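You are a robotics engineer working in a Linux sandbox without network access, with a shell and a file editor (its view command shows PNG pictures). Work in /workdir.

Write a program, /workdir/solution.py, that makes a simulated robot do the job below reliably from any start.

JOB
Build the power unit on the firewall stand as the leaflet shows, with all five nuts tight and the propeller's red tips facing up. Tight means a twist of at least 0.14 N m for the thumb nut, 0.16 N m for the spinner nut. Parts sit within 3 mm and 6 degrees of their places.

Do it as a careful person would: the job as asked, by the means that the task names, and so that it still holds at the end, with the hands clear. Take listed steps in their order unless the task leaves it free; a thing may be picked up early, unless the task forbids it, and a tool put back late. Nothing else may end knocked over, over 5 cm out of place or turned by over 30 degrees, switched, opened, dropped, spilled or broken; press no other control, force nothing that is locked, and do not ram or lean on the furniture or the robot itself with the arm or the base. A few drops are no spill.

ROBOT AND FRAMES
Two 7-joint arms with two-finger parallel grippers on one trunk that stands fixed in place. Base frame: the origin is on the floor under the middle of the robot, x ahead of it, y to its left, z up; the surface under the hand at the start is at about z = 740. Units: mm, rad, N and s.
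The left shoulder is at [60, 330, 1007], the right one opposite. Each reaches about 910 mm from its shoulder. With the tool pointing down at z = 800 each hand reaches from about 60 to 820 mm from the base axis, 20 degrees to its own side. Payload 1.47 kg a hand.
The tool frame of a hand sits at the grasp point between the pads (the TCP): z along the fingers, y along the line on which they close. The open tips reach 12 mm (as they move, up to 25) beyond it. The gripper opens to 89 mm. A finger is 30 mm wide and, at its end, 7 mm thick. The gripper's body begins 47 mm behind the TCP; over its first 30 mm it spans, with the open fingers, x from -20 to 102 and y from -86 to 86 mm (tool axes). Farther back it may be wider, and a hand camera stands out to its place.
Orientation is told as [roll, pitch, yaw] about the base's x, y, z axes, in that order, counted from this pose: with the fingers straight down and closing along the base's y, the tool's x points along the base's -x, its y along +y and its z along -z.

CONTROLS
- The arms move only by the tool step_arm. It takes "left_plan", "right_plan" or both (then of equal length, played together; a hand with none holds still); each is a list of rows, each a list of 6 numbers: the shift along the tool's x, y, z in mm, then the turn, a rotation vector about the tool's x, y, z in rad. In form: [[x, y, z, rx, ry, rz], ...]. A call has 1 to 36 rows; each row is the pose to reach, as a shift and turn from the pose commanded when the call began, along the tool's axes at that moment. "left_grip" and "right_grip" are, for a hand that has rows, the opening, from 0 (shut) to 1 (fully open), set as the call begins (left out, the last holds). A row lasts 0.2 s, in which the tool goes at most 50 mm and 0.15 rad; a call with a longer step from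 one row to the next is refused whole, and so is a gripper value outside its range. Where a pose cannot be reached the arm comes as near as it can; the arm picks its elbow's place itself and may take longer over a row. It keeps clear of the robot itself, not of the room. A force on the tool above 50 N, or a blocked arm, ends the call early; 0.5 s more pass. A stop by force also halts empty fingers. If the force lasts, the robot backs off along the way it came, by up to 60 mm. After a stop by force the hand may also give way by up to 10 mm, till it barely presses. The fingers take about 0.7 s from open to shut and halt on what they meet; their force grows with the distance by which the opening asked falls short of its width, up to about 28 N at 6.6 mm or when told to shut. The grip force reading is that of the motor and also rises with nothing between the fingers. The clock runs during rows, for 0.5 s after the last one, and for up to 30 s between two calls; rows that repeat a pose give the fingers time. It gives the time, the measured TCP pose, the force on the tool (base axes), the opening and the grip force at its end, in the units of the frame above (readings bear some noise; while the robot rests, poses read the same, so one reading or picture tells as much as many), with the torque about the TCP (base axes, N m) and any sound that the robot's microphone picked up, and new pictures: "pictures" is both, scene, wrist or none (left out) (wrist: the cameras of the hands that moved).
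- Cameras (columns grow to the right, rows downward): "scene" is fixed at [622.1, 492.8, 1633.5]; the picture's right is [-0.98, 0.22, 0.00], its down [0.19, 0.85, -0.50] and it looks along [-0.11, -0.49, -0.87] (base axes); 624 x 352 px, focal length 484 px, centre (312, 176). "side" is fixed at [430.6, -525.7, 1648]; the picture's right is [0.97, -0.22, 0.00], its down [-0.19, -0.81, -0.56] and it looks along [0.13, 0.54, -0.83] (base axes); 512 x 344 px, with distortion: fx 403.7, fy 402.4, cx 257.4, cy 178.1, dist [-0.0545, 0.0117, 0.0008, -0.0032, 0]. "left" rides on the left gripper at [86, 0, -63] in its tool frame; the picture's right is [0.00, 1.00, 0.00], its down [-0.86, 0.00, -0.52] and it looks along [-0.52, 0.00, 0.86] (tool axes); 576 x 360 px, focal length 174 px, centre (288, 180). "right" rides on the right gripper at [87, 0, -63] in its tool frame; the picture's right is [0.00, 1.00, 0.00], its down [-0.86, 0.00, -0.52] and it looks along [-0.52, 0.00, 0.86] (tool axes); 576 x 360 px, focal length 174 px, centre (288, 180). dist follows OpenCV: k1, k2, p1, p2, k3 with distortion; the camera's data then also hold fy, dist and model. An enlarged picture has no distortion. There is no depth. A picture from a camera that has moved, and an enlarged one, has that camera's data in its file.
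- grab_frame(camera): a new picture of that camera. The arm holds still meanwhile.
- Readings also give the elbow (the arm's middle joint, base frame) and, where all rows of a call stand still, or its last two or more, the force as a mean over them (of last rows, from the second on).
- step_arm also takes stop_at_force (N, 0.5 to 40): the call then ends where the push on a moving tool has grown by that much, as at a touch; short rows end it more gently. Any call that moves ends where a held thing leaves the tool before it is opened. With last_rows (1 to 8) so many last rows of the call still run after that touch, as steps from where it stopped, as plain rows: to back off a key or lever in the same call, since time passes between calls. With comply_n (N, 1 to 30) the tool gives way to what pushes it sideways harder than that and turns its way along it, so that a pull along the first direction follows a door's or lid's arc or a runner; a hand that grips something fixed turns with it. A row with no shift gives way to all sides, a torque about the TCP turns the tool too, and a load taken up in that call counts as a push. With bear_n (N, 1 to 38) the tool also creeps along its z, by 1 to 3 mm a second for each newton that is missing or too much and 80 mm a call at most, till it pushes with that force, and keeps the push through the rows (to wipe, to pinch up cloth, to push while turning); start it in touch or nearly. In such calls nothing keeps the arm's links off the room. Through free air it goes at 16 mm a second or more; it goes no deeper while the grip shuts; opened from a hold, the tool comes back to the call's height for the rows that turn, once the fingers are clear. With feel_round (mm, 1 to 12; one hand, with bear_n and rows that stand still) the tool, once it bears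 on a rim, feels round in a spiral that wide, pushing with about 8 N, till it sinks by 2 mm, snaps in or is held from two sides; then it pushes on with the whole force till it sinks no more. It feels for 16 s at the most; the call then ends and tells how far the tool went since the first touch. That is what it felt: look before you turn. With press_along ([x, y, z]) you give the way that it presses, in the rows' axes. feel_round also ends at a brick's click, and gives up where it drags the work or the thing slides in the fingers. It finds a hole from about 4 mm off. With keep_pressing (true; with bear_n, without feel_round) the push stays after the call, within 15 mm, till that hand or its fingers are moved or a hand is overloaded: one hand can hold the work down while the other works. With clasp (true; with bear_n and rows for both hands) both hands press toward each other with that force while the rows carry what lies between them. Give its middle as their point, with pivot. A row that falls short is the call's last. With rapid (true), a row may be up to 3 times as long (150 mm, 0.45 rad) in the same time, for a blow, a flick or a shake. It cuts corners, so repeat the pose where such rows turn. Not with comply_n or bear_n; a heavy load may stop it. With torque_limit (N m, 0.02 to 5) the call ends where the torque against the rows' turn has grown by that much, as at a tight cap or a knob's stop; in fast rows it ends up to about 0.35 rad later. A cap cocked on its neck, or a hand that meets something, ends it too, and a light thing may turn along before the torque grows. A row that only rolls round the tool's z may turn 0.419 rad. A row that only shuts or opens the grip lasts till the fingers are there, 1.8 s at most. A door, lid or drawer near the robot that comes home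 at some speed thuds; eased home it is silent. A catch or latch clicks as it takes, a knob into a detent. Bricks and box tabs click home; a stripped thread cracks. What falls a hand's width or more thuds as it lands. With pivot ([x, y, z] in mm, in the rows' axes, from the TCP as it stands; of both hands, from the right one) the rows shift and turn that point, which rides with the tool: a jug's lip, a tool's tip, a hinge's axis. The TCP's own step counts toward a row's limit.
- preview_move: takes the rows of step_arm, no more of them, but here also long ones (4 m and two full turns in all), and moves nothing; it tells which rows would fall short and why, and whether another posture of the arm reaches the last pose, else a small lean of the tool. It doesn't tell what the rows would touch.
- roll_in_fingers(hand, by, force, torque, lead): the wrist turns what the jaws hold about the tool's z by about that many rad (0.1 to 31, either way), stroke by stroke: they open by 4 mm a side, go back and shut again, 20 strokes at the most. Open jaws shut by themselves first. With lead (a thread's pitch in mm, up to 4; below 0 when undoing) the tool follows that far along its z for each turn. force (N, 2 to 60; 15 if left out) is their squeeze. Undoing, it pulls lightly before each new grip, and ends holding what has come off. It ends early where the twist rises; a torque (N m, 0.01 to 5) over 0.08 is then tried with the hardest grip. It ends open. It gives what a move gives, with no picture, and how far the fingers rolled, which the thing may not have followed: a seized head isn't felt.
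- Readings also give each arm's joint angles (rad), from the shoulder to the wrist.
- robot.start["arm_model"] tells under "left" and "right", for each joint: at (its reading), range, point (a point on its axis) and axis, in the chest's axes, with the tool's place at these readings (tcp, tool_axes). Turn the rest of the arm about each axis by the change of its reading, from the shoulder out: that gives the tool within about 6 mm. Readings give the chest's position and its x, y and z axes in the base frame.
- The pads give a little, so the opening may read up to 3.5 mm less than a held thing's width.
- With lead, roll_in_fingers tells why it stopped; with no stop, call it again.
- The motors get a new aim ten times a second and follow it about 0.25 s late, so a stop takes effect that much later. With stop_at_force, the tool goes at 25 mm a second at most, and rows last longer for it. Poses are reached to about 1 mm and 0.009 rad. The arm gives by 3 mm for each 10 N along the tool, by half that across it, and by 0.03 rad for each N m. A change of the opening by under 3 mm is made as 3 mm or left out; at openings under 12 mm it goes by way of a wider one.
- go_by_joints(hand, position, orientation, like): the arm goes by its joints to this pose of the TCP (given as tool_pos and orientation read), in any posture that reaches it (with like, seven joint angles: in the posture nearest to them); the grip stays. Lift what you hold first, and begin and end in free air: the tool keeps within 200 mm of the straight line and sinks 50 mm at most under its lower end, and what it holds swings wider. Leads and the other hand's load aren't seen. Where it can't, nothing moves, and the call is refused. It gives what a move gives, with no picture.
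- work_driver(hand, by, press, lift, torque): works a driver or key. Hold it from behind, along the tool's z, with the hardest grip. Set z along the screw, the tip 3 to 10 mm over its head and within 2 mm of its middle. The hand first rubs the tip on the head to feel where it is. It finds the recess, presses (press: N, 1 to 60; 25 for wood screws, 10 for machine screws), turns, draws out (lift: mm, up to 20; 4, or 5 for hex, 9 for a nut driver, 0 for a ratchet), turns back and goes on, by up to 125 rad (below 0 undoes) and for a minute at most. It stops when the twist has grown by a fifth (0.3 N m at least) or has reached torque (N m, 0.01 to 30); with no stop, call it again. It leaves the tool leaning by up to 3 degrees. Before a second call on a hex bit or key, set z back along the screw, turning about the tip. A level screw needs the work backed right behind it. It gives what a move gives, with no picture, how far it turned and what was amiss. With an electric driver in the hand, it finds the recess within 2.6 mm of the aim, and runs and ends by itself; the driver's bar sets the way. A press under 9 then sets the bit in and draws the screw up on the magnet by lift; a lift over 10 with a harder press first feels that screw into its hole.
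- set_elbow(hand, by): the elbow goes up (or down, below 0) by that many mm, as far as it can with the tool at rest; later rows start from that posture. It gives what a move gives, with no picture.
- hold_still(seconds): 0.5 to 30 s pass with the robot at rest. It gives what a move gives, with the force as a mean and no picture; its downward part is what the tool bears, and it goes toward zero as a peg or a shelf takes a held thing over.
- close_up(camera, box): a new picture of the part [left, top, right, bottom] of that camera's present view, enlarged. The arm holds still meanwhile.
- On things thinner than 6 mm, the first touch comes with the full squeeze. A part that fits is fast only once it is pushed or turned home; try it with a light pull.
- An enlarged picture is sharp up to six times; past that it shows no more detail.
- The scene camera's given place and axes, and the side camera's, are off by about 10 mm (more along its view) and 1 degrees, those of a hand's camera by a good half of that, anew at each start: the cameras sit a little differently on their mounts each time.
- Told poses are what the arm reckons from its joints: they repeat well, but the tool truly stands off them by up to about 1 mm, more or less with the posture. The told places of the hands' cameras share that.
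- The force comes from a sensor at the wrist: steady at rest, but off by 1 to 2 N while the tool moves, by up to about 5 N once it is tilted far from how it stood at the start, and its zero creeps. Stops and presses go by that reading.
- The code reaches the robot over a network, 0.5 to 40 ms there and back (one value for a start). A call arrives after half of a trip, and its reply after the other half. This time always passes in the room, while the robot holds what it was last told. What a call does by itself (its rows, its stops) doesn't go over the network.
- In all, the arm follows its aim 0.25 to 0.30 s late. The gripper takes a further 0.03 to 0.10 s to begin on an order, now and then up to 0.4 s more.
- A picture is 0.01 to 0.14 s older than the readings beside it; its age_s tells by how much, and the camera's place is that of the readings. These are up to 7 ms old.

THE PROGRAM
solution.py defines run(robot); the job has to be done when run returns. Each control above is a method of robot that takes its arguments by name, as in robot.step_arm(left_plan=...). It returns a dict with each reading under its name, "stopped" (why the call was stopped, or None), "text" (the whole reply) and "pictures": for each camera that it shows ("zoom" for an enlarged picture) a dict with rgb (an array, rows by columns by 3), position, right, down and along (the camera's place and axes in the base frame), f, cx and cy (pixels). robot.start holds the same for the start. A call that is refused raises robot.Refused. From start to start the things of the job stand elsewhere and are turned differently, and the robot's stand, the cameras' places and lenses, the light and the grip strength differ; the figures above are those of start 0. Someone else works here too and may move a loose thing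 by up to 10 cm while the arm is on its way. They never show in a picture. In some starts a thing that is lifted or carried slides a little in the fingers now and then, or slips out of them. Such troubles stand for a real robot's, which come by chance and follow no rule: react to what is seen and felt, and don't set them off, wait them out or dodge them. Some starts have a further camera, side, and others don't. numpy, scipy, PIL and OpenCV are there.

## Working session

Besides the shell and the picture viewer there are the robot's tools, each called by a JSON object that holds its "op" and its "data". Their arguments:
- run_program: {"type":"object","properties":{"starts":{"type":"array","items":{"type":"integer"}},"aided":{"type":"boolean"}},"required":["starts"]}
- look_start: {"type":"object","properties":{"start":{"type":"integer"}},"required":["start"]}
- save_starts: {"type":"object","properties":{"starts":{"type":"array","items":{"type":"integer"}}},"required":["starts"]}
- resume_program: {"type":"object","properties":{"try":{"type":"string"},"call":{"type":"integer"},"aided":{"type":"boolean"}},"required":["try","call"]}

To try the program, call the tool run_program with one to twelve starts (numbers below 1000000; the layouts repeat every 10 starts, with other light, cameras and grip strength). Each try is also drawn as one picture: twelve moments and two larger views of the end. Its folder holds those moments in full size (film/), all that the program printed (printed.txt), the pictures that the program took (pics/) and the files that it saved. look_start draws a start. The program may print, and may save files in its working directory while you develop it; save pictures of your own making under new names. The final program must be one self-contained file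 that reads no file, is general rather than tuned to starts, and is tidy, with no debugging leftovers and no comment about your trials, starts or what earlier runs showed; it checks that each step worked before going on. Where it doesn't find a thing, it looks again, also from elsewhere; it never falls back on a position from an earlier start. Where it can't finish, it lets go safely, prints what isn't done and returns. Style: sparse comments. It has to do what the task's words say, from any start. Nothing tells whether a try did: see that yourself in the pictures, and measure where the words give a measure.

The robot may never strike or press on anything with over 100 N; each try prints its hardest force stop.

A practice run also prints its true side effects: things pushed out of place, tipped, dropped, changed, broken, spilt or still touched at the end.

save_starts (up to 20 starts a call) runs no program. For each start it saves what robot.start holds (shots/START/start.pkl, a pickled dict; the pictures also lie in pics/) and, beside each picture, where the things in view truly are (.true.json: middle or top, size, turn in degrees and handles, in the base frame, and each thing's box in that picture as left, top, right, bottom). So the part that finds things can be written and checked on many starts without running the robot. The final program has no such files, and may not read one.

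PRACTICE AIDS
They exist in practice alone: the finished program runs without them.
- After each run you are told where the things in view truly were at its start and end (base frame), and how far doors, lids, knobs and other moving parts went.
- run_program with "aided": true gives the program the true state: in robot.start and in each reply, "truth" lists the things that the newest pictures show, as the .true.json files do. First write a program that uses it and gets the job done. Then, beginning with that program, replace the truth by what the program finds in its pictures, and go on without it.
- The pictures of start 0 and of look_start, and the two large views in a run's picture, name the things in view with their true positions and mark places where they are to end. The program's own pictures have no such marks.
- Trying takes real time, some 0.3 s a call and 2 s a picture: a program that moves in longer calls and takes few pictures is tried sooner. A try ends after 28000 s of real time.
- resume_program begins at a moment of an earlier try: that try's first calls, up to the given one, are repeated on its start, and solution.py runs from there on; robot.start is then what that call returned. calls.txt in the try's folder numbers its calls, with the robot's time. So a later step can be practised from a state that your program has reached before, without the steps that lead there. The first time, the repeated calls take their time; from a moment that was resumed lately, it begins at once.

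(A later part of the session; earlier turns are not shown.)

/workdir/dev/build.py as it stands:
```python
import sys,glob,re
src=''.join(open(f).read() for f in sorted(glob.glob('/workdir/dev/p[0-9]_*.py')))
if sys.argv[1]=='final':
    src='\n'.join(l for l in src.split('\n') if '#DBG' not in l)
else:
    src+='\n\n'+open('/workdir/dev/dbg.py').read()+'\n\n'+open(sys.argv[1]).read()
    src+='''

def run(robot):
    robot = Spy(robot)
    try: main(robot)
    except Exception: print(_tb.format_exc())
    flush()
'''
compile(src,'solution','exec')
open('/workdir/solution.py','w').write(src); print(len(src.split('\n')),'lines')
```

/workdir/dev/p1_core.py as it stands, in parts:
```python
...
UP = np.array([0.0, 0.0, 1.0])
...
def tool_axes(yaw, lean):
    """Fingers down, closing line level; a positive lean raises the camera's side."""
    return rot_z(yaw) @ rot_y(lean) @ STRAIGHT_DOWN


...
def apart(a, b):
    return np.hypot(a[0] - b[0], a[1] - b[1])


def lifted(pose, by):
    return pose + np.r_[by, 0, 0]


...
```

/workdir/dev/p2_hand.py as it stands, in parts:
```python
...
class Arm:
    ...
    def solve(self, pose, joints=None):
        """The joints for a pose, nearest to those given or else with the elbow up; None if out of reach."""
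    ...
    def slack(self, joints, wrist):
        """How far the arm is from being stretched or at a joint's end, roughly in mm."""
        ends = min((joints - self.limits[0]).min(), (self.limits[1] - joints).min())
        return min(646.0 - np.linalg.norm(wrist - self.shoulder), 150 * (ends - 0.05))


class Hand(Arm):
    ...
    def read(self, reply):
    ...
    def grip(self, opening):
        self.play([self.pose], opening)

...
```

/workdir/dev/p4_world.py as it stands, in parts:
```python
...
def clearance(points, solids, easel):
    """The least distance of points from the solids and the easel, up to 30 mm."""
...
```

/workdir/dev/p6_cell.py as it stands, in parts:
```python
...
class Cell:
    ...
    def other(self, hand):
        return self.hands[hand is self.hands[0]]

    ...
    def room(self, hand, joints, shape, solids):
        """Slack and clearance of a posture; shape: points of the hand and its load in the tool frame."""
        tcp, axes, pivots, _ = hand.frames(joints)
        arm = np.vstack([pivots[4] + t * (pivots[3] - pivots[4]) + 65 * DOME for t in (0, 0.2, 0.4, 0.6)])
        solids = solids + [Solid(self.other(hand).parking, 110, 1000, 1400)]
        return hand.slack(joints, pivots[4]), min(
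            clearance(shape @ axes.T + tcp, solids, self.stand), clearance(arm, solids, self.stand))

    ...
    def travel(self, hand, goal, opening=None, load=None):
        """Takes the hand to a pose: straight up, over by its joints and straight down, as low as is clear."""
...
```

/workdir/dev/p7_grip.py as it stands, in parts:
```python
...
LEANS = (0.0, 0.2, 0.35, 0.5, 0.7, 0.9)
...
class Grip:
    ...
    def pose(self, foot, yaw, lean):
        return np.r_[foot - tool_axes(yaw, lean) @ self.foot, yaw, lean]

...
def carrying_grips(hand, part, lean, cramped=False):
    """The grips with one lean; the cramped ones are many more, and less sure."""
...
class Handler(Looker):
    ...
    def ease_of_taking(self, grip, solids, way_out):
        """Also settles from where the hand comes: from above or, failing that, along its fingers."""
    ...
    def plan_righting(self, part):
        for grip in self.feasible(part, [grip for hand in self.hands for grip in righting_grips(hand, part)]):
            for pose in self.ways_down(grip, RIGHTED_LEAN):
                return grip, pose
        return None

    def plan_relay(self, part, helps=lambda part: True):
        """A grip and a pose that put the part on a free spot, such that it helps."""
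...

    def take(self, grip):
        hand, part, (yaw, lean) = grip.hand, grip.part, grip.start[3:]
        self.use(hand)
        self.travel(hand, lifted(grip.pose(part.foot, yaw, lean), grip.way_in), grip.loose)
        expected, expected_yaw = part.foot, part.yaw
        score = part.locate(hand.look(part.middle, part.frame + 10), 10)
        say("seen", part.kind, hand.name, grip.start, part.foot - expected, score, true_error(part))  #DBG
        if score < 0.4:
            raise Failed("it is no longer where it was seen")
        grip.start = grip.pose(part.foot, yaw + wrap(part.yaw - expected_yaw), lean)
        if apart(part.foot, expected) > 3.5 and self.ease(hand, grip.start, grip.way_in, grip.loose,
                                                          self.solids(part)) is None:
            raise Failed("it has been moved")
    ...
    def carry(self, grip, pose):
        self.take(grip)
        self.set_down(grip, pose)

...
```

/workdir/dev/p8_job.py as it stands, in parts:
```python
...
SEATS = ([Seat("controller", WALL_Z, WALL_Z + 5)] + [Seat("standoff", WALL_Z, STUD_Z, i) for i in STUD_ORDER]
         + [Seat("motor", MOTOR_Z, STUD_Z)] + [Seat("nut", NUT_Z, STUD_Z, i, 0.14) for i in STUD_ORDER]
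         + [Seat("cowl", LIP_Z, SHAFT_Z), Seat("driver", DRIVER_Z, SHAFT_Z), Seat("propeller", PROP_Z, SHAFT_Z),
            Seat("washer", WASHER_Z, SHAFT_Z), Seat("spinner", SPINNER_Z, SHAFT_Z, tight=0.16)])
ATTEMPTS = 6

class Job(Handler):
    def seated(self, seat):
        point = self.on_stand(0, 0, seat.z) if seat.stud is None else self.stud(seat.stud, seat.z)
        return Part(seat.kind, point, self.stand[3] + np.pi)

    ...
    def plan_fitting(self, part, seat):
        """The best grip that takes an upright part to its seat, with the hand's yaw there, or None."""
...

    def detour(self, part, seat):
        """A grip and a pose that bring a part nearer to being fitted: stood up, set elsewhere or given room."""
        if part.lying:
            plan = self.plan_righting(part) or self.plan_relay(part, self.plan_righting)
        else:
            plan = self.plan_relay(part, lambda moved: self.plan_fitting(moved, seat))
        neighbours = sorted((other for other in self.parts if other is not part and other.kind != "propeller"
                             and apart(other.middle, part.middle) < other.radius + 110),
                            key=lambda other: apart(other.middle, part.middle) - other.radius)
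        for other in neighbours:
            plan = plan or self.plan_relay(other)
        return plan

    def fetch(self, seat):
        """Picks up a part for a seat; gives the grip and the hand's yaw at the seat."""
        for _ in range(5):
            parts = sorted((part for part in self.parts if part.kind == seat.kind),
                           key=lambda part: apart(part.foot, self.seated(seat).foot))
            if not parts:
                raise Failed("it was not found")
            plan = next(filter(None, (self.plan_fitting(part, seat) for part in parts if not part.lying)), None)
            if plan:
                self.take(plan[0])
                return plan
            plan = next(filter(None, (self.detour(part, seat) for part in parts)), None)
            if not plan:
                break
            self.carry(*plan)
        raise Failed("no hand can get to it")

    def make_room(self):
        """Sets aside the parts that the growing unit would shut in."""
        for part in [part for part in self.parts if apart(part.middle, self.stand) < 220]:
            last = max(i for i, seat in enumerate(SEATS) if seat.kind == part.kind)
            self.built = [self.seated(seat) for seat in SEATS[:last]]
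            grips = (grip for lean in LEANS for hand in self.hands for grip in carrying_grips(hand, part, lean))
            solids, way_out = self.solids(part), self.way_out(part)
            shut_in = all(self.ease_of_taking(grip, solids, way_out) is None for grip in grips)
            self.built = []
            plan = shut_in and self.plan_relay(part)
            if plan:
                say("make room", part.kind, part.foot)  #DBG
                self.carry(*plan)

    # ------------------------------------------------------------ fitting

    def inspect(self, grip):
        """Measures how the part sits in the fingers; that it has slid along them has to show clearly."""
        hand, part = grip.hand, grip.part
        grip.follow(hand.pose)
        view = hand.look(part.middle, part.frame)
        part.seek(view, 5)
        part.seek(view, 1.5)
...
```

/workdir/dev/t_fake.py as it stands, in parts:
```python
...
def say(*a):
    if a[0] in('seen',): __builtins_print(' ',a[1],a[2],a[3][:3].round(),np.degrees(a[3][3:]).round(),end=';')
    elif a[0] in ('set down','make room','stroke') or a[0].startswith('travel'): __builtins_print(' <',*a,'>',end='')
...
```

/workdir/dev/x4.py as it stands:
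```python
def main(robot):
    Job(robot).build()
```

```bash
cd /workdir/dev && python3 - <<'E'
s=open('p2_hand.py').read()
s=s.replace('''"""How far the arm is from being stretched or at a joint's end, roughly in mm."""''','''"""How far the arm is from being stretched, straight at the wrist or at a joint's end, roughly in mm."""''')
s=s.replace("ends = min((joints - self.limits[0]).min(), (self.limits[1] - joints).min())","ends = min((joints - self.limits[0]).min(), (self.limits[1] - joints).min(), joints[5] - 0.08)")
open('p2_hand.py','w').write(s)
s=open('p7_grip.py').read()
s=s.replace('''        self.travel(hand, lifted(grip.pose(part.foot, yaw, lean), grip.way_in), grip.loose)
''','''        self.travel(hand, self.lookout(grip, lifted(grip.pose(part.foot, yaw, lean), grip.way_in)), grip.loose)
''').replace('''    def take(self, grip):
''','''    def lookout(self, grip, pose):
        """The lowest pose over the one given from which the camera has a clear view of the part."""
        hand, solids = grip.hand, self.solids(grip.part)[1:]
        for higher in (lifted(pose, rise * UP) for rise in range(0, 150, 20)):
            eye = higher[:3] + tool_axes(*pose[3:]) @ hand.lens_place
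            if (clearance(np.linspace(grip.part.middle, eye, 40)[8:], solids, self.stand) > 4
                    and hand.solve(higher) is not None):
                return higher
        return pose

    def take(self, grip):
''')
open('p7_grip.py','w').write(s)
s=open('p8_job.py').read()
a=s.index("    def detour("); b=s.index("    def fetch(")
s=s[:a]+'''    def plan_clearing(self, part):
        """A grip and a pose that take a neighbour away from a part."""
        others = sorted((other for other in self.parts if other is not part and other.kind != "propeller"),
                        key=lambda other: apart(other.middle, part.middle) - other.radius)
        plans = (self.plan_relay(other) for other in others if apart(other.middle, part.middle) < other.radius + 110)
        return next(filter(None, plans), None)

    def detour(self, part, seat):
        """A grip and a pose that bring a part nearer to being fitted: stood up, set elsewhere or given room."""
        if part.lying:
            plan = self.plan_righting(part) or self.plan_relay(part, self.plan_righting)
        else:
            plan = self.plan_relay(part, lambda moved: self.plan_fitting(moved, seat))
        return plan or self.plan_clearing(part)

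'''+s[b:]
a=s.index("    def make_room("); b=s.index("    # ------------------------------------------------------------ fitting")
s=s[:a]+'''    def is_shut_in(self, part):
        """Whether the growing unit will be in the way of every ordinary grip on a loose part."""
        last = max(i for i, seat in enumerate(SEATS) if seat.kind == part.kind)
        solids = self.solids(part) + [solid for seat in SEATS[:last] for solid in self.seated(seat).solids()]
        grips = (grip for lean in LEANS for hand in self.hands for grip in carrying_grips(hand, part, lean))
        way_out = self.way_out(part)
        return all(self.ease_of_taking(grip, solids, way_out) is None for grip in grips)

    def make_room(self):
        for _ in range(6):
            parts = (part for part in self.parts if apart(part.middle, self.stand) < 220 and self.is_shut_in(part))
            plan = next(filter(None, (self.plan_relay(part) or self.plan_clearing(part) for part in parts)), None)
            if not plan:
                return
            say("make room", plan[0].part.kind, plan[0].part.foot)  #DBG
            self.carry(*plan)

'''+s[b:]
s=s.replace("ATTEMPTS = 6","ATTEMPTS = 4")
open('p8_job.py','w').write(s)
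E
export OMP_NUM_THREADS=1; (timeout 550 python3 t_fake.py 6 3 2 > /tmp/f0.txt 2>&1 & timeout 550 python3 t_fake.py 5 0 7 > /tmp/f1.txt 2>&1; wait); cat /tmp/f0.txt /tmp/f1.txt | sed 's/  */ /g' | grep -o -E "LAYOUT.*|< (make|set|trav)[^>]*>|FAILED.*|time.*|Error.*|SHORT"; python3 build.py x4.py
```

```text
LAYOUT 6
< set down spinner [422.46 -41.32 766.33 3.84 0. ] None >
< set down spinner [412.8 -28.74 767.61 2.79 1.1 ] None >
time 28
LAYOUT 3
< make room standoff [795. 99. 740.] >
< set down standoff [405.16 11.48 781.24 2.44 -0.35] None >
< make room driver [ 807. -122. 740.] >
< set down driver [ 354.81 -155.96 770.85 3.84 -0.45] None >
< set down spinner [362.8 -33.74 767.61 2.79 1.1 ] None >
time 59
LAYOUT 2
< set down nut [445.46 39.19 777.4 2.09 0.2 ] None >
< set down nut [433.99 -30.99 765.97 2.79 1.1 ] None >
< set down spinner [412.8 -28.74 767.61 2.79 1.1 ] None >
time 33
LAYOUT 5
< make room standoff [816. -87. 740.] >
< set down standoff [457.75 131.46 779.18 3.49 -0.35] None >
< set down spinner [398.18 -58.03 767.61 4.89 1.1 ] None >
time 40
LAYOUT 0
< set down nut [397.04 -46.54 765.97 4.89 1.1 ] None >
< set down spinner [383.18 -53.03 767.61 4.89 1.1 ] None >
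time 35
LAYOUT 7
< set down nut [397.49 -54.12 765.97 4.89 1.1 ] None >
< set down spinner [402.54 -33.68 766.33 3.84 0. ] None >
< set down spinner [398.18 53.03 767.61 1.4 1.1 ] None >
time 36
1647 lines
```

{"op": "run_program", "data": {"starts": [40,41,42,43,44,45,46,47,48,49], "aided": true}}

```text
start 40: the program ran to its end; ended at 1117 s after 739 calls; force stops 1, the hardest at 66 N; side effects: none; picture: runs/011_start40/film.png
truly, at the start (base frame, mm): speed controller middle [534.0, 211.0, 747.0], turned 26.0 degrees; standoff middle [447.0, -150.0, 752.0], turned 146.0 degrees; standoff middle [589.0, -212.0, 752.0], turned 147.0 degrees; standoff middle [475.0, 168.0, 752.0], turned 7.0 degrees; standoff middle [431.0, -51.0, 752.0], turned -56.0 degrees; outrunner motor middle [747.0, -180.0, 786.0], turned -107.0 degrees; round cowl middle [697.0, 182.0, 784.0], turned 29.0 degrees; propeller driver middle [740.0, -323.0, 745.0], turned 77.0 degrees; wooden propeller middle [630.0, -275.0, 768.0], turned -90.0 degrees; propeller washer middle [501.0, -96.0, 758.0], turned -90.0 degrees; thumb nut middle [443.0, -110.0, 746.0], turned 97.0 degrees; thumb nut middle [549.0, 129.0, 749.0], turned 2.0 degrees; thumb nut middle [361.0, -31.0, 746.0], turned -170.0 degrees; thumb nut middle [392.0, 131.0, 746.0], turned 23.0 degrees; spinner nut middle [623.0, -164.0, 752.0], turned 12.0 degrees; peg board middle [525.0, 0.0, 749.0], turned -90.0 degrees
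truly, at the end (base frame, mm): speed controller middle [690.0, 0.0, 803.0], turned -90.0 degrees; standoff middle [647.0, -42.0, 808.0], turned 145.0 degrees; standoff middle [733.0, -42.0, 808.0], turned 158.0 degrees; standoff middle [733.0, 42.0, 808.0], turned 48.0 degrees; standoff middle [647.0, 42.0, 808.0], turned -35.0 degrees; outrunner motor middle [690.0, 0.0, 867.0], turned -90.0 degrees; round cowl middle [697.0, 182.0, 784.0], turned 29.0 degrees; propeller driver middle [740.0, -323.0, 745.0], turned 77.0 degrees; wooden propeller middle [630.0, -275.0, 768.0], turned -90.0 degrees; propeller washer middle [501.0, -96.0, 758.0], turned -90.0 degrees; thumb nut middle [732.0, 42.0, 833.0], turned -155.0 degrees; thumb nut middle [549.0, 129.0, 749.0], turned 2.0 degrees; thumb nut middle [732.0, -42.0, 834.0], turned -26.0 degrees; thumb nut middle [392.0, 131.0, 746.0], turned 23.0 degrees; spinner nut middle [623.0, -164.0, 752.0], turned 12.0 degrees; power unit leaflet middle [911.0, 0.0, 950.0], turned -90.0 degrees
[628] thumb nut on stud 4: row 1 steps farther than a row can; nothing moved
[629] thumb nut on stud 4: the arm was held up
[737] thumb nut on stud 4: it is not on its thread
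[738] thumb nut on stud 4: the arm was held up
[738] Traceback (most recent call last):
  File "solution.py", line 1644, in run
    try: main(robot)
         ~~~~^^^^^^^
  File "solution.py", line 1639, in main
    Job(robot).build()
    ~~~~~~~~~~~~~~~~^^
  File "solution.py", line 1574, in build
    self.persist(seat, self.screw, seat)
    ~~~~~~~~~~~~^^^^^^^^^^^^^^^^^^^^^^^^
  File "solution.py", line 1351, in persist
    raise Failed(f"{what} did not work out")
<run_path>.Failed: thumb nut on stud 4 did not work out

start 41: the program ran to its end; ended at 1375 s after 937 calls; force stops 1, the hardest at 50 N; side effects: pu nut2 is still touched; picture: runs/011_start41/film.png
truly, at the start (base frame, mm): speed controller middle [403.0, 79.0, 747.0], turned -70.0 degrees; standoff middle [410.0, -64.0, 752.0], turned 45.0 degrees; standoff middle [791.0, -114.0, 752.0], turned 156.0 degrees; standoff middle [592.0, 100.0, 752.0], turned -55.0 degrees; standoff middle [537.0, 237.0, 752.0], turned 0.0 degrees; outrunner motor middle [746.0, -228.0, 786.0], turned -180.0 degrees; round cowl middle [708.0, 148.0, 784.0], turned -86.0 degrees; propeller driver middle [587.0, 55.0, 745.0], turned -61.0 degrees; wooden propeller middle [556.0, -340.0, 768.0], turned -85.0 degrees; propeller washer middle [497.0, -183.0, 758.0], turned -88.0 degrees; thumb nut middle [533.0, -67.0, 754.0], turned 13.0 degrees; thumb nut middle [482.0, 94.0, 746.0], turned 106.0 degrees; thumb nut middle [592.0, 139.0, 746.0], turned -118.0 degrees; thumb nut middle [363.0, -61.0, 746.0], turned -25.0 degrees; spinner nut middle [426.0, -169.0, 752.0], turned -18.0 degrees; peg board middle [518.0, -86.0, 749.0], turned -88.0 degrees
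truly, at the end (base frame, mm): speed controller middle [690.0, -50.0, 803.0], turned -90.0 degrees; standoff middle [733.0, -92.0, 808.0], turned 64.0 degrees; standoff middle [647.0, -93.0, 808.0], turned -153.0 degrees; standoff middle [733.0, -7.0, 808.0], turned -66.0 degrees; standoff middle [648.0, -7.0, 808.0], turned -19.0 degrees; outrunner motor middle [691.0, -51.0, 867.0], turned 180.0 degrees; round cowl middle [708.0, 148.0, 784.0], turned -86.0 degrees; propeller driver middle [587.0, 55.0, 745.0], turned -61.0 degrees; wooden propeller middle [556.0, -340.0, 768.0], turned -85.0 degrees; propeller washer middle [497.0, -183.0, 758.0], turned -88.0 degrees; thumb nut middle [533.0, -67.0, 754.0], turned 13.0 degrees; thumb nut middle [482.0, 94.0, 746.0], turned 106.0 degrees; thumb nut middle [732.0, -8.0, 834.0], turned 1.0 degrees; thumb nut middle [363.0, -61.0, 746.0], turned -25.0 degrees; spinner nut middle [426.0, -169.0, 752.0], turned -18.0 degrees; power unit leaflet middle [911.0, -50.0, 950.0], turned -90.0 degrees
[88] making room: it found no way there; nothing moved
[142] controller: the part slipped
[192] controller: the part slipped
[328] standoff on stud 3: it is no longer where it was seen
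[671] thumb nut on stud 1: it is not on its thread
[672] thumb nut on stud 1: the arm was held up
[933] thumb nut on stud 1: row 1 steps farther than a row can; nothing moved
[934] thumb nut on stud 1: the arm was held up
[934] Traceback (most recent call last):
  File "solution.py", line 1644, in run
    try: main(robot)
         ~~~~^^^^^^^
  File "solution.py", line 1639, in main
    Job(robot).build()
    ~~~~~~~~~~~~~~~~^^
  File "solution.py", line 1574, in build
    self.persist(seat, self.screw, seat)
    ~~~~~~~~~~~~^^^^^^^^^^^^^^^^^^^^^^^^
  File "solution.py", line 1351, in persist
    raise Failed(f"{what} did not work out")
<run_path>.Failed: thumb nut on stud 1 did not work out

start 42: the program ran to its end; ended at 1476 s after 957 calls; force stops 0; side effects: none; picture: runs/011_start42/film.png
truly, at the start (base frame, mm): speed controller middle [542.0, 259.0, 747.0], turned -164.0 degrees; standoff middle [492.0, 131.0, 752.0], turned 34.0 degrees; standoff middle [603.0, 222.0, 752.0], turned 161.0 degrees; standoff middle [446.0, 123.0, 752.0], turned 132.0 degrees; standoff middle [559.0, -177.0, 752.0], turned 143.0 degrees; outrunner motor middle [798.0, -177.0, 786.0], turned 95.0 degrees; round cowl middle [737.0, 247.0, 784.0], turned -14.0 degrees; propeller driver middle [672.0, -149.0, 745.0], turned 57.0 degrees; wooden propeller middle [598.0, -274.0, 768.0], turned -95.0 degrees; propeller washer middle [551.0, -96.0, 758.0], turned -90.0 degrees; thumb nut middle [716.0, 119.0, 746.0], turned -3.0 degrees; thumb nut middle [635.0, 65.0, 749.0], turned 101.0 degrees; thumb nut middle [455.0, -156.0, 746.0], turned -136.0 degrees; thumb nut middle [618.0, -155.0, 746.0], turned -51.0 degrees; spinner nut middle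 [617.0, -213.0, 752.0], turned 43.0 degrees; peg board middle [575.0, 0.0, 749.0], turned -90.0 degrees
truly, at the end (base frame, mm): speed controller middle [740.0, 0.0, 803.0], turned -90.0 degrees; standoff middle [697.0, 43.0, 808.0], turned 64.0 degrees; standoff middle [783.0, 43.0, 808.0], turned -179.0 degrees; standoff middle [697.0, -42.0, 808.0], turned 102.0 degrees; standoff middle [783.0, -41.0, 808.0], turned 102.0 degrees; outrunner motor middle [740.0, -1.0, 867.0], turned 90.0 degrees; round cowl middle [737.0, 247.0, 784.0], turned -14.0 degrees; propeller driver middle [672.0, -149.0, 745.0], turned 57.0 degrees; wooden propeller middle [598.0, -274.0, 768.0], turned -95.0 degrees; propeller washer middle [551.0, -96.0, 758.0], turned -90.0 degrees; thumb nut middle [782.0, 43.0, 831.0], turned 124.0 degrees; thumb nut middle [635.0, 65.0, 749.0], turned 101.0 degrees; thumb nut middle [455.0, -156.0, 746.0], turned -136.0 degrees; thumb nut middle [618.0, -155.0, 746.0], turned -51.0 degrees; spinner nut middle [617.0, -213.0, 752.0], turned 43.0 degrees; power unit leaflet middle [965.0, -2.0, 950.0], turned -90.0 degrees
[648] thumb nut on stud 1: it is not on its thread
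[759] thumb nut on stud 1: it is not on its thread
[858] thumb nut on stud 1: it is not on its thread
[957] thumb nut on stud 1: it is not on its thread
[957] Traceback (most recent call last):
  File "solution.py", line 1644, in run
    try: main(robot)
         ~~~~^^^^^^^
  File "solution.py", line 1639, in main
    Job(robot).build()
    ~~~~~~~~~~~~~~~~^^
  File "solution.py", line 1574, in build
    self.persist(seat, self.screw, seat)
    ~~~~~~~~~~~~^^^^^^^^^^^^^^^^^^^^^^^^
  File "solution.py", line 1351, in persist
    raise Failed(f"{what} did not work out")
<run_path>.Failed: thumb nut on stud 1 did not work out

start 43: the program ran to its end; ended at 2271 s after 1147 calls; force stops 1, the hardest at 50 N; side effects: pu nut1 is still touched; picture: runs/011_start43/film.png
truly, at the start (base frame, mm): speed controller middle [440.0, 121.0, 747.0], turned 79.0 degrees; standoff middle [633.0, -186.0, 752.0], turned 7.0 degrees; standoff middle [795.0, 99.0, 752.0], turned 48.0 degrees; standoff middle [576.0, -183.0, 752.0], turned 22.0 degrees; standoff middle [413.0, -77.0, 752.0], turned -146.0 degrees; outrunner motor middle [720.0, -225.0, 786.0], turned -90.0 degrees; round cowl middle [683.0, 168.0, 784.0], turned -7.0 degrees; propeller driver middle [807.0, -122.0, 745.0], turned 101.0 degrees; wooden propeller middle [631.0, -339.0, 768.0], turned -88.0 degrees; propeller washer middle [501.0, -146.0, 758.0], turned -90.0 degrees; thumb nut middle [541.0, -233.0, 746.0], turned -146.0 degrees; thumb nut middle [585.0, 13.0, 746.0], turned -150.0 degrees; thumb nut middle [587.0, -77.0, 746.0], turned 16.0 degrees; thumb nut middle [462.0, 231.0, 746.0], turned -129.0 degrees; spinner nut middle [449.0, -226.0, 752.0], turned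 150.0 degrees; peg board middle [525.0, -50.0, 749.0], turned -90.0 degrees
truly, at the end (base frame, mm): speed controller middle [690.0, -50.0, 803.0], turned -90.0 degrees; standoff middle [732.0, -8.0, 808.0], turned 17.0 degrees; standoff middle [648.0, -93.0, 808.0], turned -168.0 degrees; standoff middle [733.0, -93.0, 808.0], turned -17.0 degrees; standoff middle [648.0, -8.0, 808.0], turned -127.0 degrees; outrunner motor middle [691.0, -50.0, 867.0], turned -90.0 degrees; round cowl middle [683.0, 168.0, 784.0], turned -7.0 degrees; propeller driver middle [348.0, -161.0, 745.0], turned -71.0 degrees; wooden propeller middle [631.0, -339.0, 768.0], turned -88.0 degrees; propeller washer middle [501.0, -146.0, 758.0], turned -90.0 degrees; thumb nut middle [541.0, -233.0, 746.0], turned -146.0 degrees; thumb nut middle [732.0, -8.0, 832.0], turned -42.0 degrees; thumb nut middle [587.0, -77.0, 746.0], turned 16.0 degrees; thumb nut middle [462.0, 231.0, 746.0], turned -129.0 degrees; spinner nut middle [449.0, -226.0, 752.0], turned 150.0 degrees; power unit leaflet middle [915.0, -58.0, 950.0], turned -89.0 degrees
[518] thumb nut on stud 1: it does not get tight
[832] thumb nut on stud 1: it does not get tight
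[833] thumb nut on stud 1: the arm was held up
[1147] thumb nut on stud 1: it does not get tight
[1147] Traceback (most recent call last):
  File "solution.py", line 1644, in run
    try: main(robot)
         ~~~~^^^^^^^
  File "solution.py", line 1639, in main
    Job(robot).build()
    ~~~~~~~~~~~~~~~~^^
  File "solution.py", line 1574, in build
    self.persist(seat, self.screw, seat)
    ~~~~~~~~~~~~^^^^^^^^^^^^^^^^^^^^^^^^
  File "solution.py", line 1351, in persist
    raise Failed(f"{what} did not work out")
<run_path>.Failed: thumb nut on stud 1 did not work out

start 44: the program ran to its end; ended at 1134 s after 759 calls; force stops 1, the hardest at 53 N; side effects: pu nut0 is still touched; picture: runs/011_start44/film.png
truly, at the start (base frame, mm): speed controller middle [472.0, 192.0, 747.0], turned -89.0 degrees; standoff middle [501.0, -12.0, 760.0], turned 141.0 degrees; standoff middle [582.0, 57.0, 752.0], turned 75.0 degrees; standoff middle [756.0, 53.0, 752.0], turned 86.0 degrees; standoff middle [806.0, -132.0, 752.0], turned 67.0 degrees; outrunner motor middle [668.0, -216.0, 786.0], turned 178.0 degrees; round cowl middle [657.0, 167.0, 784.0], turned -96.0 degrees; propeller driver middle [447.0, 35.0, 745.0], turned 65.0 degrees; wooden propeller middle [555.0, -339.0, 768.0], turned -96.0 degrees; propeller washer middle [507.0, -174.0, 758.0], turned -89.0 degrees; thumb nut middle [508.0, -117.0, 754.0], turned 37.0 degrees; thumb nut middle [541.0, 227.0, 746.0], turned -176.0 degrees; thumb nut middle [419.0, -23.0, 746.0], turned 178.0 degrees; thumb nut middle [763.0, -227.0, 746.0], turned 79.0 degrees; spinner nut middle [422.0, -147.0, 752.0], turned 74.0 degrees; peg board middle [529.0, -78.0, 749.0], turned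 -89.0 degrees
truly, at the end (base frame, mm): speed controller middle [689.0, -50.0, 803.0], turned -90.0 degrees; standoff middle [648.0, -92.0, 808.0], turned 122.0 degrees; standoff middle [647.0, -7.0, 808.0], turned 34.0 degrees; standoff middle [733.0, -8.0, 808.0], turned 129.0 degrees; standoff middle [732.0, -92.0, 808.0], turned 14.0 degrees; outrunner motor middle [689.0, -50.0, 867.0], turned 180.0 degrees; round cowl middle [657.0, 167.0, 784.0], turned -96.0 degrees; propeller driver middle [447.0, 35.0, 745.0], turned 65.0 degrees; wooden propeller middle [555.0, -339.0, 768.0], turned -96.0 degrees; propeller washer middle [507.0, -174.0, 758.0], turned -89.0 degrees; thumb nut middle [732.0, -92.0, 831.0], turned 1.0 degrees; thumb nut middle [541.0, 227.0, 746.0], turned -176.0 degrees; thumb nut middle [419.0, -23.0, 746.0], turned 178.0 degrees; thumb nut middle [732.0, -8.0, 830.0], turned 40.0 degrees; spinner nut middle [422.0, -147.0, 752.0], turned 74.0 degrees; power unit leaflet middle [911.0, -50.0, 950.0], turned -90.0 degrees
[450] thumb nut on stud 4: it is not on its thread
[597] thumb nut on stud 4: it is not on its thread
[678] thumb nut on stud 4: it is not on its thread
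[759] thumb nut on stud 4: it is not on its thread
[759] Traceback (most recent call last):
  File "solution.py", line 1644, in run
    try: main(robot)
         ~~~~^^^^^^^
  File "solution.py", line 1639, in main
    Job(robot).build()
    ~~~~~~~~~~~~~~~~^^
  File "solution.py", line 1574, in build
    self.persist(seat, self.screw, seat)
    ~~~~~~~~~~~~^^^^^^^^^^^^^^^^^^^^^^^^
  File "solution.py", line 1351, in persist
    raise Failed(f"{what} did not work out")
<run_path>.Failed: thumb nut on stud 4 did not work out

start 45: the program ran to its end; ended at 1461 s after 869 calls; force stops 0; side effects: none; picture: runs/011_start45/film.png
truly, at the start (base frame, mm): speed controller middle [435.0, -73.0, 747.0], turned -42.0 degrees; standoff middle [420.0, -165.0, 752.0], turned -57.0 degrees; standoff middle [622.0, 201.0, 752.0], turned 7.0 degrees; standoff middle [549.0, 129.0, 752.0], turned 76.0 degrees; standoff middle [816.0, -87.0, 752.0], turned 136.0 degrees; outrunner motor middle [669.0, -219.0, 786.0], turned -100.0 degrees; round cowl middle [726.0, 134.0, 784.0], turned 89.0 degrees; propeller driver middle [441.0, 15.0, 745.0], turned -101.0 degrees; wooden propeller middle [546.0, -320.0, 768.0], turned -90.0 degrees; propeller washer middle [512.0, -155.0, 758.0], turned -89.0 degrees; thumb nut middle [372.0, 58.0, 746.0], turned -78.0 degrees; thumb nut middle [617.0, 103.0, 746.0], turned -30.0 degrees; thumb nut middle [509.0, 187.0, 746.0], turned -86.0 degrees; thumb nut middle [558.0, 195.0, 746.0], turned 23.0 degrees; spinner nut middle [556.0, -240.0, 752.0], turned -96.0 degrees; peg board middle [534.0, -58.0, 749.0], turned -89.0 degrees
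truly, at the end (base frame, mm): speed controller middle [690.0, -49.0, 803.0], turned -90.0 degrees; standoff middle [648.0, -93.0, 808.0], turned -55.0 degrees; standoff middle [733.0, -93.0, 808.0], turned 7.0 degrees; standoff middle [732.0, -8.0, 808.0], turned 55.0 degrees; standoff middle [647.0, -8.0, 808.0], turned -51.0 degrees; outrunner motor middle [689.0, -49.0, 867.0], turned -90.0 degrees; round cowl middle [726.0, 134.0, 784.0], turned 89.0 degrees; propeller driver middle [441.0, 15.0, 745.0], turned -101.0 degrees; wooden propeller middle [546.0, -320.0, 768.0], turned -90.0 degrees; propeller washer middle [512.0, -155.0, 758.0], turned -89.0 degrees; thumb nut middle [372.0, 58.0, 746.0], turned -78.0 degrees; thumb nut middle [732.0, -7.0, 830.0], turned -64.0 degrees; thumb nut middle [509.0, 187.0, 746.0], turned -86.0 degrees; thumb nut middle [732.0, -92.0, 832.0], turned 48.0 degrees; spinner nut middle [556.0, -240.0, 752.0], turned -96.0 degrees; power unit leaflet middle [911.0, -50.0, 950.0], turned -90.0 degrees
[515] thumb nut on stud 1: it does not get tight
[760] thumb nut on stud 4: row 1 steps farther than a row can; nothing moved
[761] thumb nut on stud 4: the arm was held up
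[866] thumb nut on stud 4: row 1 steps farther than a row can; nothing moved
[867] thumb nut on stud 4: the arm was held up
[867] Traceback (most recent call last):
  File "solution.py", line 1644, in run
    try: main(robot)
         ~~~~^^^^^^^
  File "solution.py", line 1639, in main
    Job(robot).build()
    ~~~~~~~~~~~~~~~~^^
  File "solution.py", line 1574, in build
    self.persist(seat, self.screw, seat)
    ~~~~~~~~~~~~^^^^^^^^^^^^^^^^^^^^^^^^
  File "solution.py", line 1351, in persist
    raise Failed(f"{what} did not work out")
<run_path>.Failed: thumb nut on stud 4 did not work out

start 46: the program ran to its end; ended at 2589 s after 1856 calls; force stops 0; side effects: none; picture: runs/011_start46/film.png
truly, at the start (base frame, mm): speed controller middle [574.0, 212.0, 747.0], turned 58.0 degrees; standoff middle [485.0, 68.0, 752.0], turned 161.0 degrees; standoff middle [428.0, 98.0, 752.0], turned 58.0 degrees; standoff middle [627.0, -212.0, 752.0], turned 79.0 degrees; standoff middle [654.0, 119.0, 752.0], turned -26.0 degrees; outrunner motor middle [794.0, -151.0, 786.0], turned 4.0 degrees; round cowl middle [734.0, 241.0, 784.0], turned 107.0 degrees; propeller driver middle [519.0, -158.0, 745.0], turned -7.0 degrees; wooden propeller middle [661.0, -285.0, 768.0], turned -92.0 degrees; propeller washer middle [551.0, -96.0, 758.0], turned -90.0 degrees; thumb nut middle [556.0, -49.0, 754.0], turned 36.0 degrees; thumb nut middle [495.0, -36.0, 746.0], turned 2.0 degrees; thumb nut middle [431.0, 33.0, 746.0], turned -154.0 degrees; thumb nut middle [424.0, -105.0, 746.0], turned -99.0 degrees; spinner nut middle [694.0, -191.0, 752.0], turned 19.0 degrees; main wheel middle [565.0, -361.0, 771.0], turned -90.0 degrees
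truly, at the end (base frame, mm): speed controller middle [740.0, 0.0, 803.0], turned -90.0 degrees; standoff middle [698.0, 43.0, 808.0], turned -170.0 degrees; standoff middle [698.0, -42.0, 808.0], turned 29.0 degrees; standoff middle [782.0, -41.0, 808.0], turned 42.0 degrees; standoff middle [783.0, 43.0, 808.0], turned -66.0 degrees; outrunner motor middle [741.0, 0.0, 867.0], turned 0.0 degrees; round cowl middle [739.0, 0.0, 832.0], turned 107.0 degrees; propeller driver middle [740.0, 1.0, 879.0], turned -36.0 degrees; wooden propeller middle [740.0, 1.0, 890.0], turned -171.0 degrees; propeller washer middle [741.0, 1.0, 898.0], turned -41.0 degrees; thumb nut middle [782.0, 43.0, 830.0], turned 54.0 degrees; thumb nut middle [782.0, -42.0, 830.0], turned 31.0 degrees; thumb nut middle [698.0, 43.0, 830.0], turned -142.0 degrees; thumb nut middle [698.0, -42.0, 830.0], turned -152.0 degrees; spinner nut middle [741.0, 0.0, 919.0], turned 127.0 degrees; power unit leaflet middle [959.0, -9.0, 950.0], turned -90.0 degrees
[1198] spinner nut: it found no way there; nothing moved
[1855] Traceback (most recent call last):
  File "solution.py", line 1644, in run
    try: main(robot)
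         ~~~~^^^^^^^
  File "solution.py", line 1639, in main
    Job(robot).build()
    ~~~~~~~~~~~~~~~~^^
  File "solution.py", line 1576, in build
    self.park(hand)
    ~~~~~~~~~^^^^^^
  File "solution.py", line 898, in park
    self.travel(hand, np.r_[hand.parking, hand.outward(hand.parking), 0])
    ~~~~~~~~~~~^^^^^^^^^^^^^^^^^^^^^^^^^^^^^^^^^^^^^^^^^^^^^^^^^^^^^^^^^^
  File "solution.py", line 885, in travel
    raise Failed("there is no clear way for the arm")
<run_path>.Failed: there is no clear way for the arm

start 47: the program ran to its end; ended at 2133 s after 1080 calls; force stops 0; side effects: pu nut2 is still touched; picture: runs/011_start47/film.png
truly, at the start (base frame, mm): speed controller middle [569.0, 127.0, 747.0], turned -171.0 degrees; standoff middle [511.0, 259.0, 752.0], turned 150.0 degrees; standoff middle [479.0, 135.0, 752.0], turned -65.0 degrees; standoff middle [423.0, 54.0, 752.0], turned -33.0 degrees; standoff middle [537.0, -51.0, 760.0], turned 27.0 degrees; outrunner motor middle [720.0, -215.0, 786.0], turned -27.0 degrees; round cowl middle [704.0, 217.0, 784.0], turned 90.0 degrees; propeller driver middle [714.0, 102.0, 745.0], turned 113.0 degrees; wooden propeller middle [632.0, -324.0, 768.0], turned -89.0 degrees; propeller washer middle [501.0, -128.0, 758.0], turned -93.0 degrees; thumb nut middle [589.0, 206.0, 746.0], turned -1.0 degrees; thumb nut middle [510.0, 97.0, 749.0], turned -1.0 degrees; thumb nut middle [601.0, -210.0, 746.0], turned -22.0 degrees; thumb nut middle [372.0, -7.0, 746.0], turned -63.0 degrees; spinner nut middle [523.0, -248.0, 752.0], turned 178.0 degrees; peg board middle [530.0, -33.0, 749.0], turned -93.0 degrees
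truly, at the end (base frame, mm): speed controller middle [690.0, -50.0, 803.0], turned -90.0 degrees; standoff middle [648.0, -92.0, 808.0], turned 121.0 degrees; standoff middle [733.0, -92.0, 808.0], turned -94.0 degrees; standoff middle [647.0, -7.0, 808.0], turned -22.0 degrees; standoff middle [733.0, -7.0, 808.0], turned 7.0 degrees; outrunner motor middle [689.0, -50.0, 867.0], turned 0.0 degrees; round cowl middle [704.0, 217.0, 784.0], turned 90.0 degrees; propeller driver middle [714.0, 102.0, 745.0], turned 113.0 degrees; wooden propeller middle [632.0, -324.0, 768.0], turned -89.0 degrees; propeller washer middle [501.0, -128.0, 758.0], turned -93.0 degrees; thumb nut middle [589.0, 206.0, 746.0], turned -1.0 degrees; thumb nut middle [510.0, 97.0, 749.0], turned -1.0 degrees; thumb nut middle [732.0, -7.0, 833.0], turned 138.0 degrees; thumb nut middle [372.0, -7.0, 746.0], turned -63.0 degrees; spinner nut middle [523.0, -248.0, 752.0], turned 178.0 degrees; power unit leaflet middle [911.0, -50.0, 950.0], turned -90.0 degrees
[476] thumb nut on stud 1: it does not get tight
[764] thumb nut on stud 1: row 1 steps farther than a row can; nothing moved
[765] thumb nut on stud 1: the arm was held up
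[1079] thumb nut on stud 1: it does not get tight
[1079] Traceback (most recent call last):
  File "solution.py", line 1644, in run
    try: main(robot)
         ~~~~^^^^^^^
  File "solution.py", line 1639, in main
    Job(robot).build()
    ~~~~~~~~~~~~~~~~^^
  File "solution.py", line 1574, in build
    self.persist(seat, self.screw, seat)
    ~~~~~~~~~~~~^^^^^^^^^^^^^^^^^^^^^^^^
  File "solution.py", line 1351, in persist
    raise Failed(f"{what} did not work out")
<run_path>.Failed: thumb nut on stud 1 did not work out

start 48: the program ran to its end; ended at 1940 s after 1078 calls; force stops 1, the hardest at 50 N; side effects: pu nut0 is still touched; picture: runs/011_start48/film.png
truly, at the start (base frame, mm): speed controller middle [538.0, 130.0, 747.0], turned -14.0 degrees; standoff middle [449.0, 34.0, 752.0], turned -131.0 degrees; standoff middle [588.0, 76.0, 752.0], turned 92.0 degrees; standoff middle [521.0, 2.0, 760.0], turned -81.0 degrees; standoff middle [412.0, 108.0, 752.0], turned 40.0 degrees; outrunner motor middle [692.0, -228.0, 786.0], turned -86.0 degrees; round cowl middle [696.0, 141.0, 784.0], turned -91.0 degrees; propeller driver middle [723.0, -380.0, 745.0], turned 80.0 degrees; wooden propeller middle [636.0, -351.0, 768.0], turned -89.0 degrees; propeller washer middle [501.0, -146.0, 758.0], turned -90.0 degrees; thumb nut middle [591.0, -195.0, 746.0], turned -13.0 degrees; thumb nut middle [505.0, 223.0, 746.0], turned 101.0 degrees; thumb nut middle [427.0, -22.0, 746.0], turned 38.0 degrees; thumb nut middle [415.0, -189.0, 746.0], turned 17.0 degrees; spinner nut middle [545.0, -252.0, 752.0], turned -77.0 degrees; peg board middle [525.0, -50.0, 749.0], turned -90.0 degrees
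truly, at the end (base frame, mm): speed controller middle [690.0, -49.0, 803.0], turned -90.0 degrees; standoff middle [648.0, -7.0, 808.0], turned -121.0 degrees; standoff middle [733.0, -7.0, 808.0], turned 83.0 degrees; standoff middle [732.0, -92.0, 808.0], turned -101.0 degrees; standoff middle [647.0, -92.0, 808.0], turned 9.0 degrees; outrunner motor middle [690.0, -50.0, 867.0], turned -90.0 degrees; round cowl middle [696.0, 141.0, 784.0], turned -91.0 degrees; propeller driver middle [723.0, -380.0, 745.0], turned 80.0 degrees; wooden propeller middle [636.0, -351.0, 768.0], turned -89.0 degrees; propeller washer middle [501.0, -146.0, 758.0], turned -90.0 degrees; thumb nut middle [732.0, -7.0, 831.0], turned -135.0 degrees; thumb nut middle [505.0, 223.0, 746.0], turned 101.0 degrees; thumb nut middle [427.0, -22.0, 746.0], turned 38.0 degrees; thumb nut middle [415.0, -189.0, 746.0], turned 17.0 degrees; spinner nut middle [545.0, -252.0, 752.0], turned -77.0 degrees; power unit leaflet middle [913.0, -46.0, 950.0], turned -91.0 degrees
[478] thumb nut on stud 1: it does not get tight
[792] thumb nut on stud 1: it does not get tight
[1077] thumb nut on stud 1: it is not on its thread
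[1078] thumb nut on stud 1: the arm was held up
[1078] Traceback (most recent call last):
  File "solution.py", line 1644, in run
    try: main(robot)
         ~~~~^^^^^^^
  File "solution.py", line 1639, in main
    Job(robot).build()
    ~~~~~~~~~~~~~~~~^^
  File "solution.py", line 1574, in build
    self.persist(seat, self.screw, seat)
    ~~~~~~~~~~~~^^^^^^^^^^^^^^^^^^^^^^^^
  File "solution.py", line 1351, in persist
    raise Failed(f"{what} did not work out")
<run_path>.Failed: thumb nut on stud 1 did not work out

start 49: the program ran to its end; ended at 1430 s after 927 calls; force stops 0; side effects: pu nut3 is still touched; picture: runs/011_start49/film.png
truly, at the start (base frame, mm): speed controller middle [520.0, 15.0, 747.0], turned 9.0 degrees; standoff middle [388.0, -254.0, 752.0], turned -168.0 degrees; standoff middle [441.0, -165.0, 752.0], turned 116.0 degrees; standoff middle [639.0, -271.0, 752.0], turned 20.0 degrees; standoff middle [611.0, -356.0, 752.0], turned -180.0 degrees; outrunner motor middle [729.0, -325.0, 786.0], turned -89.0 degrees; round cowl middle [726.0, 41.0, 784.0], turned -89.0 degrees; propeller driver middle [713.0, -484.0, 745.0], turned -46.0 degrees; wooden propeller middle [628.0, -430.0, 768.0], turned -89.0 degrees; propeller washer middle [501.0, -246.0, 758.0], turned -90.0 degrees; thumb nut middle [591.0, 91.0, 746.0], turned 164.0 degrees; thumb nut middle [475.0, 80.0, 746.0], turned 57.0 degrees; thumb nut middle [488.0, -104.0, 754.0], turned -163.0 degrees; thumb nut middle [513.0, -331.0, 746.0], turned -54.0 degrees; spinner nut middle [430.0, -338.0, 752.0], turned -84.0 degrees; peg board middle [525.0, -150.0, 749.0], turned -90.0 degrees
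truly, at the end (base frame, mm): speed controller middle [691.0, -149.0, 803.0], turned -90.0 degrees; standoff middle [648.0, -192.0, 808.0], turned -164.0 degrees; standoff middle [647.0, -108.0, 808.0], turned 107.0 degrees; standoff middle [732.0, -107.0, 808.0], turned 31.0 degrees; standoff middle [732.0, -192.0, 808.0], turned -170.0 degrees; outrunner motor middle [690.0, -149.0, 867.0], turned -90.0 degrees; round cowl middle [726.0, 41.0, 784.0], turned -89.0 degrees; propeller driver middle [713.0, -484.0, 745.0], turned -46.0 degrees; wooden propeller middle [628.0, -430.0, 768.0], turned -89.0 degrees; propeller washer middle [501.0, -246.0, 758.0], turned -90.0 degrees; thumb nut middle [732.0, -107.0, 830.0], turned 153.0 degrees; thumb nut middle [475.0, 80.0, 746.0], turned 57.0 degrees; thumb nut middle [488.0, -104.0, 754.0], turned -163.0 degrees; thumb nut middle [732.0, -192.0, 830.0], turned 13.0 degrees; spinner nut middle [430.0, -338.0, 752.0], turned -84.0 degrees; power unit leaflet middle [911.0, -150.0, 950.0], turned -90.0 degrees
[483] thumb nut on stud 4: it is not on its thread
[768] thumb nut on stud 4: it is not on its thread
[840] thumb nut on stud 4: it is not on its thread
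[927] thumb nut on stud 4: it is not on its thread
[927] Traceback (most recent call last):
  File "solution.py", line 1644, in run
    try: main(robot)
         ~~~~^^^^^^^
  File "solution.py", line 1639, in main
    Job(robot).build()
    ~~~~~~~~~~~~~~~~^^
  File "solution.py", line 1574, in build
    self.persist(seat, self.screw, seat)
    ~~~~~~~~~~~~^^^^^^^^^^^^^^^^^^^^^^^^
  File "solution.py", line 1351, in persist
    raise Failed(f"{what} did not work out")
<run_path>.Failed: thumb nut on stud 4 did not work out
```

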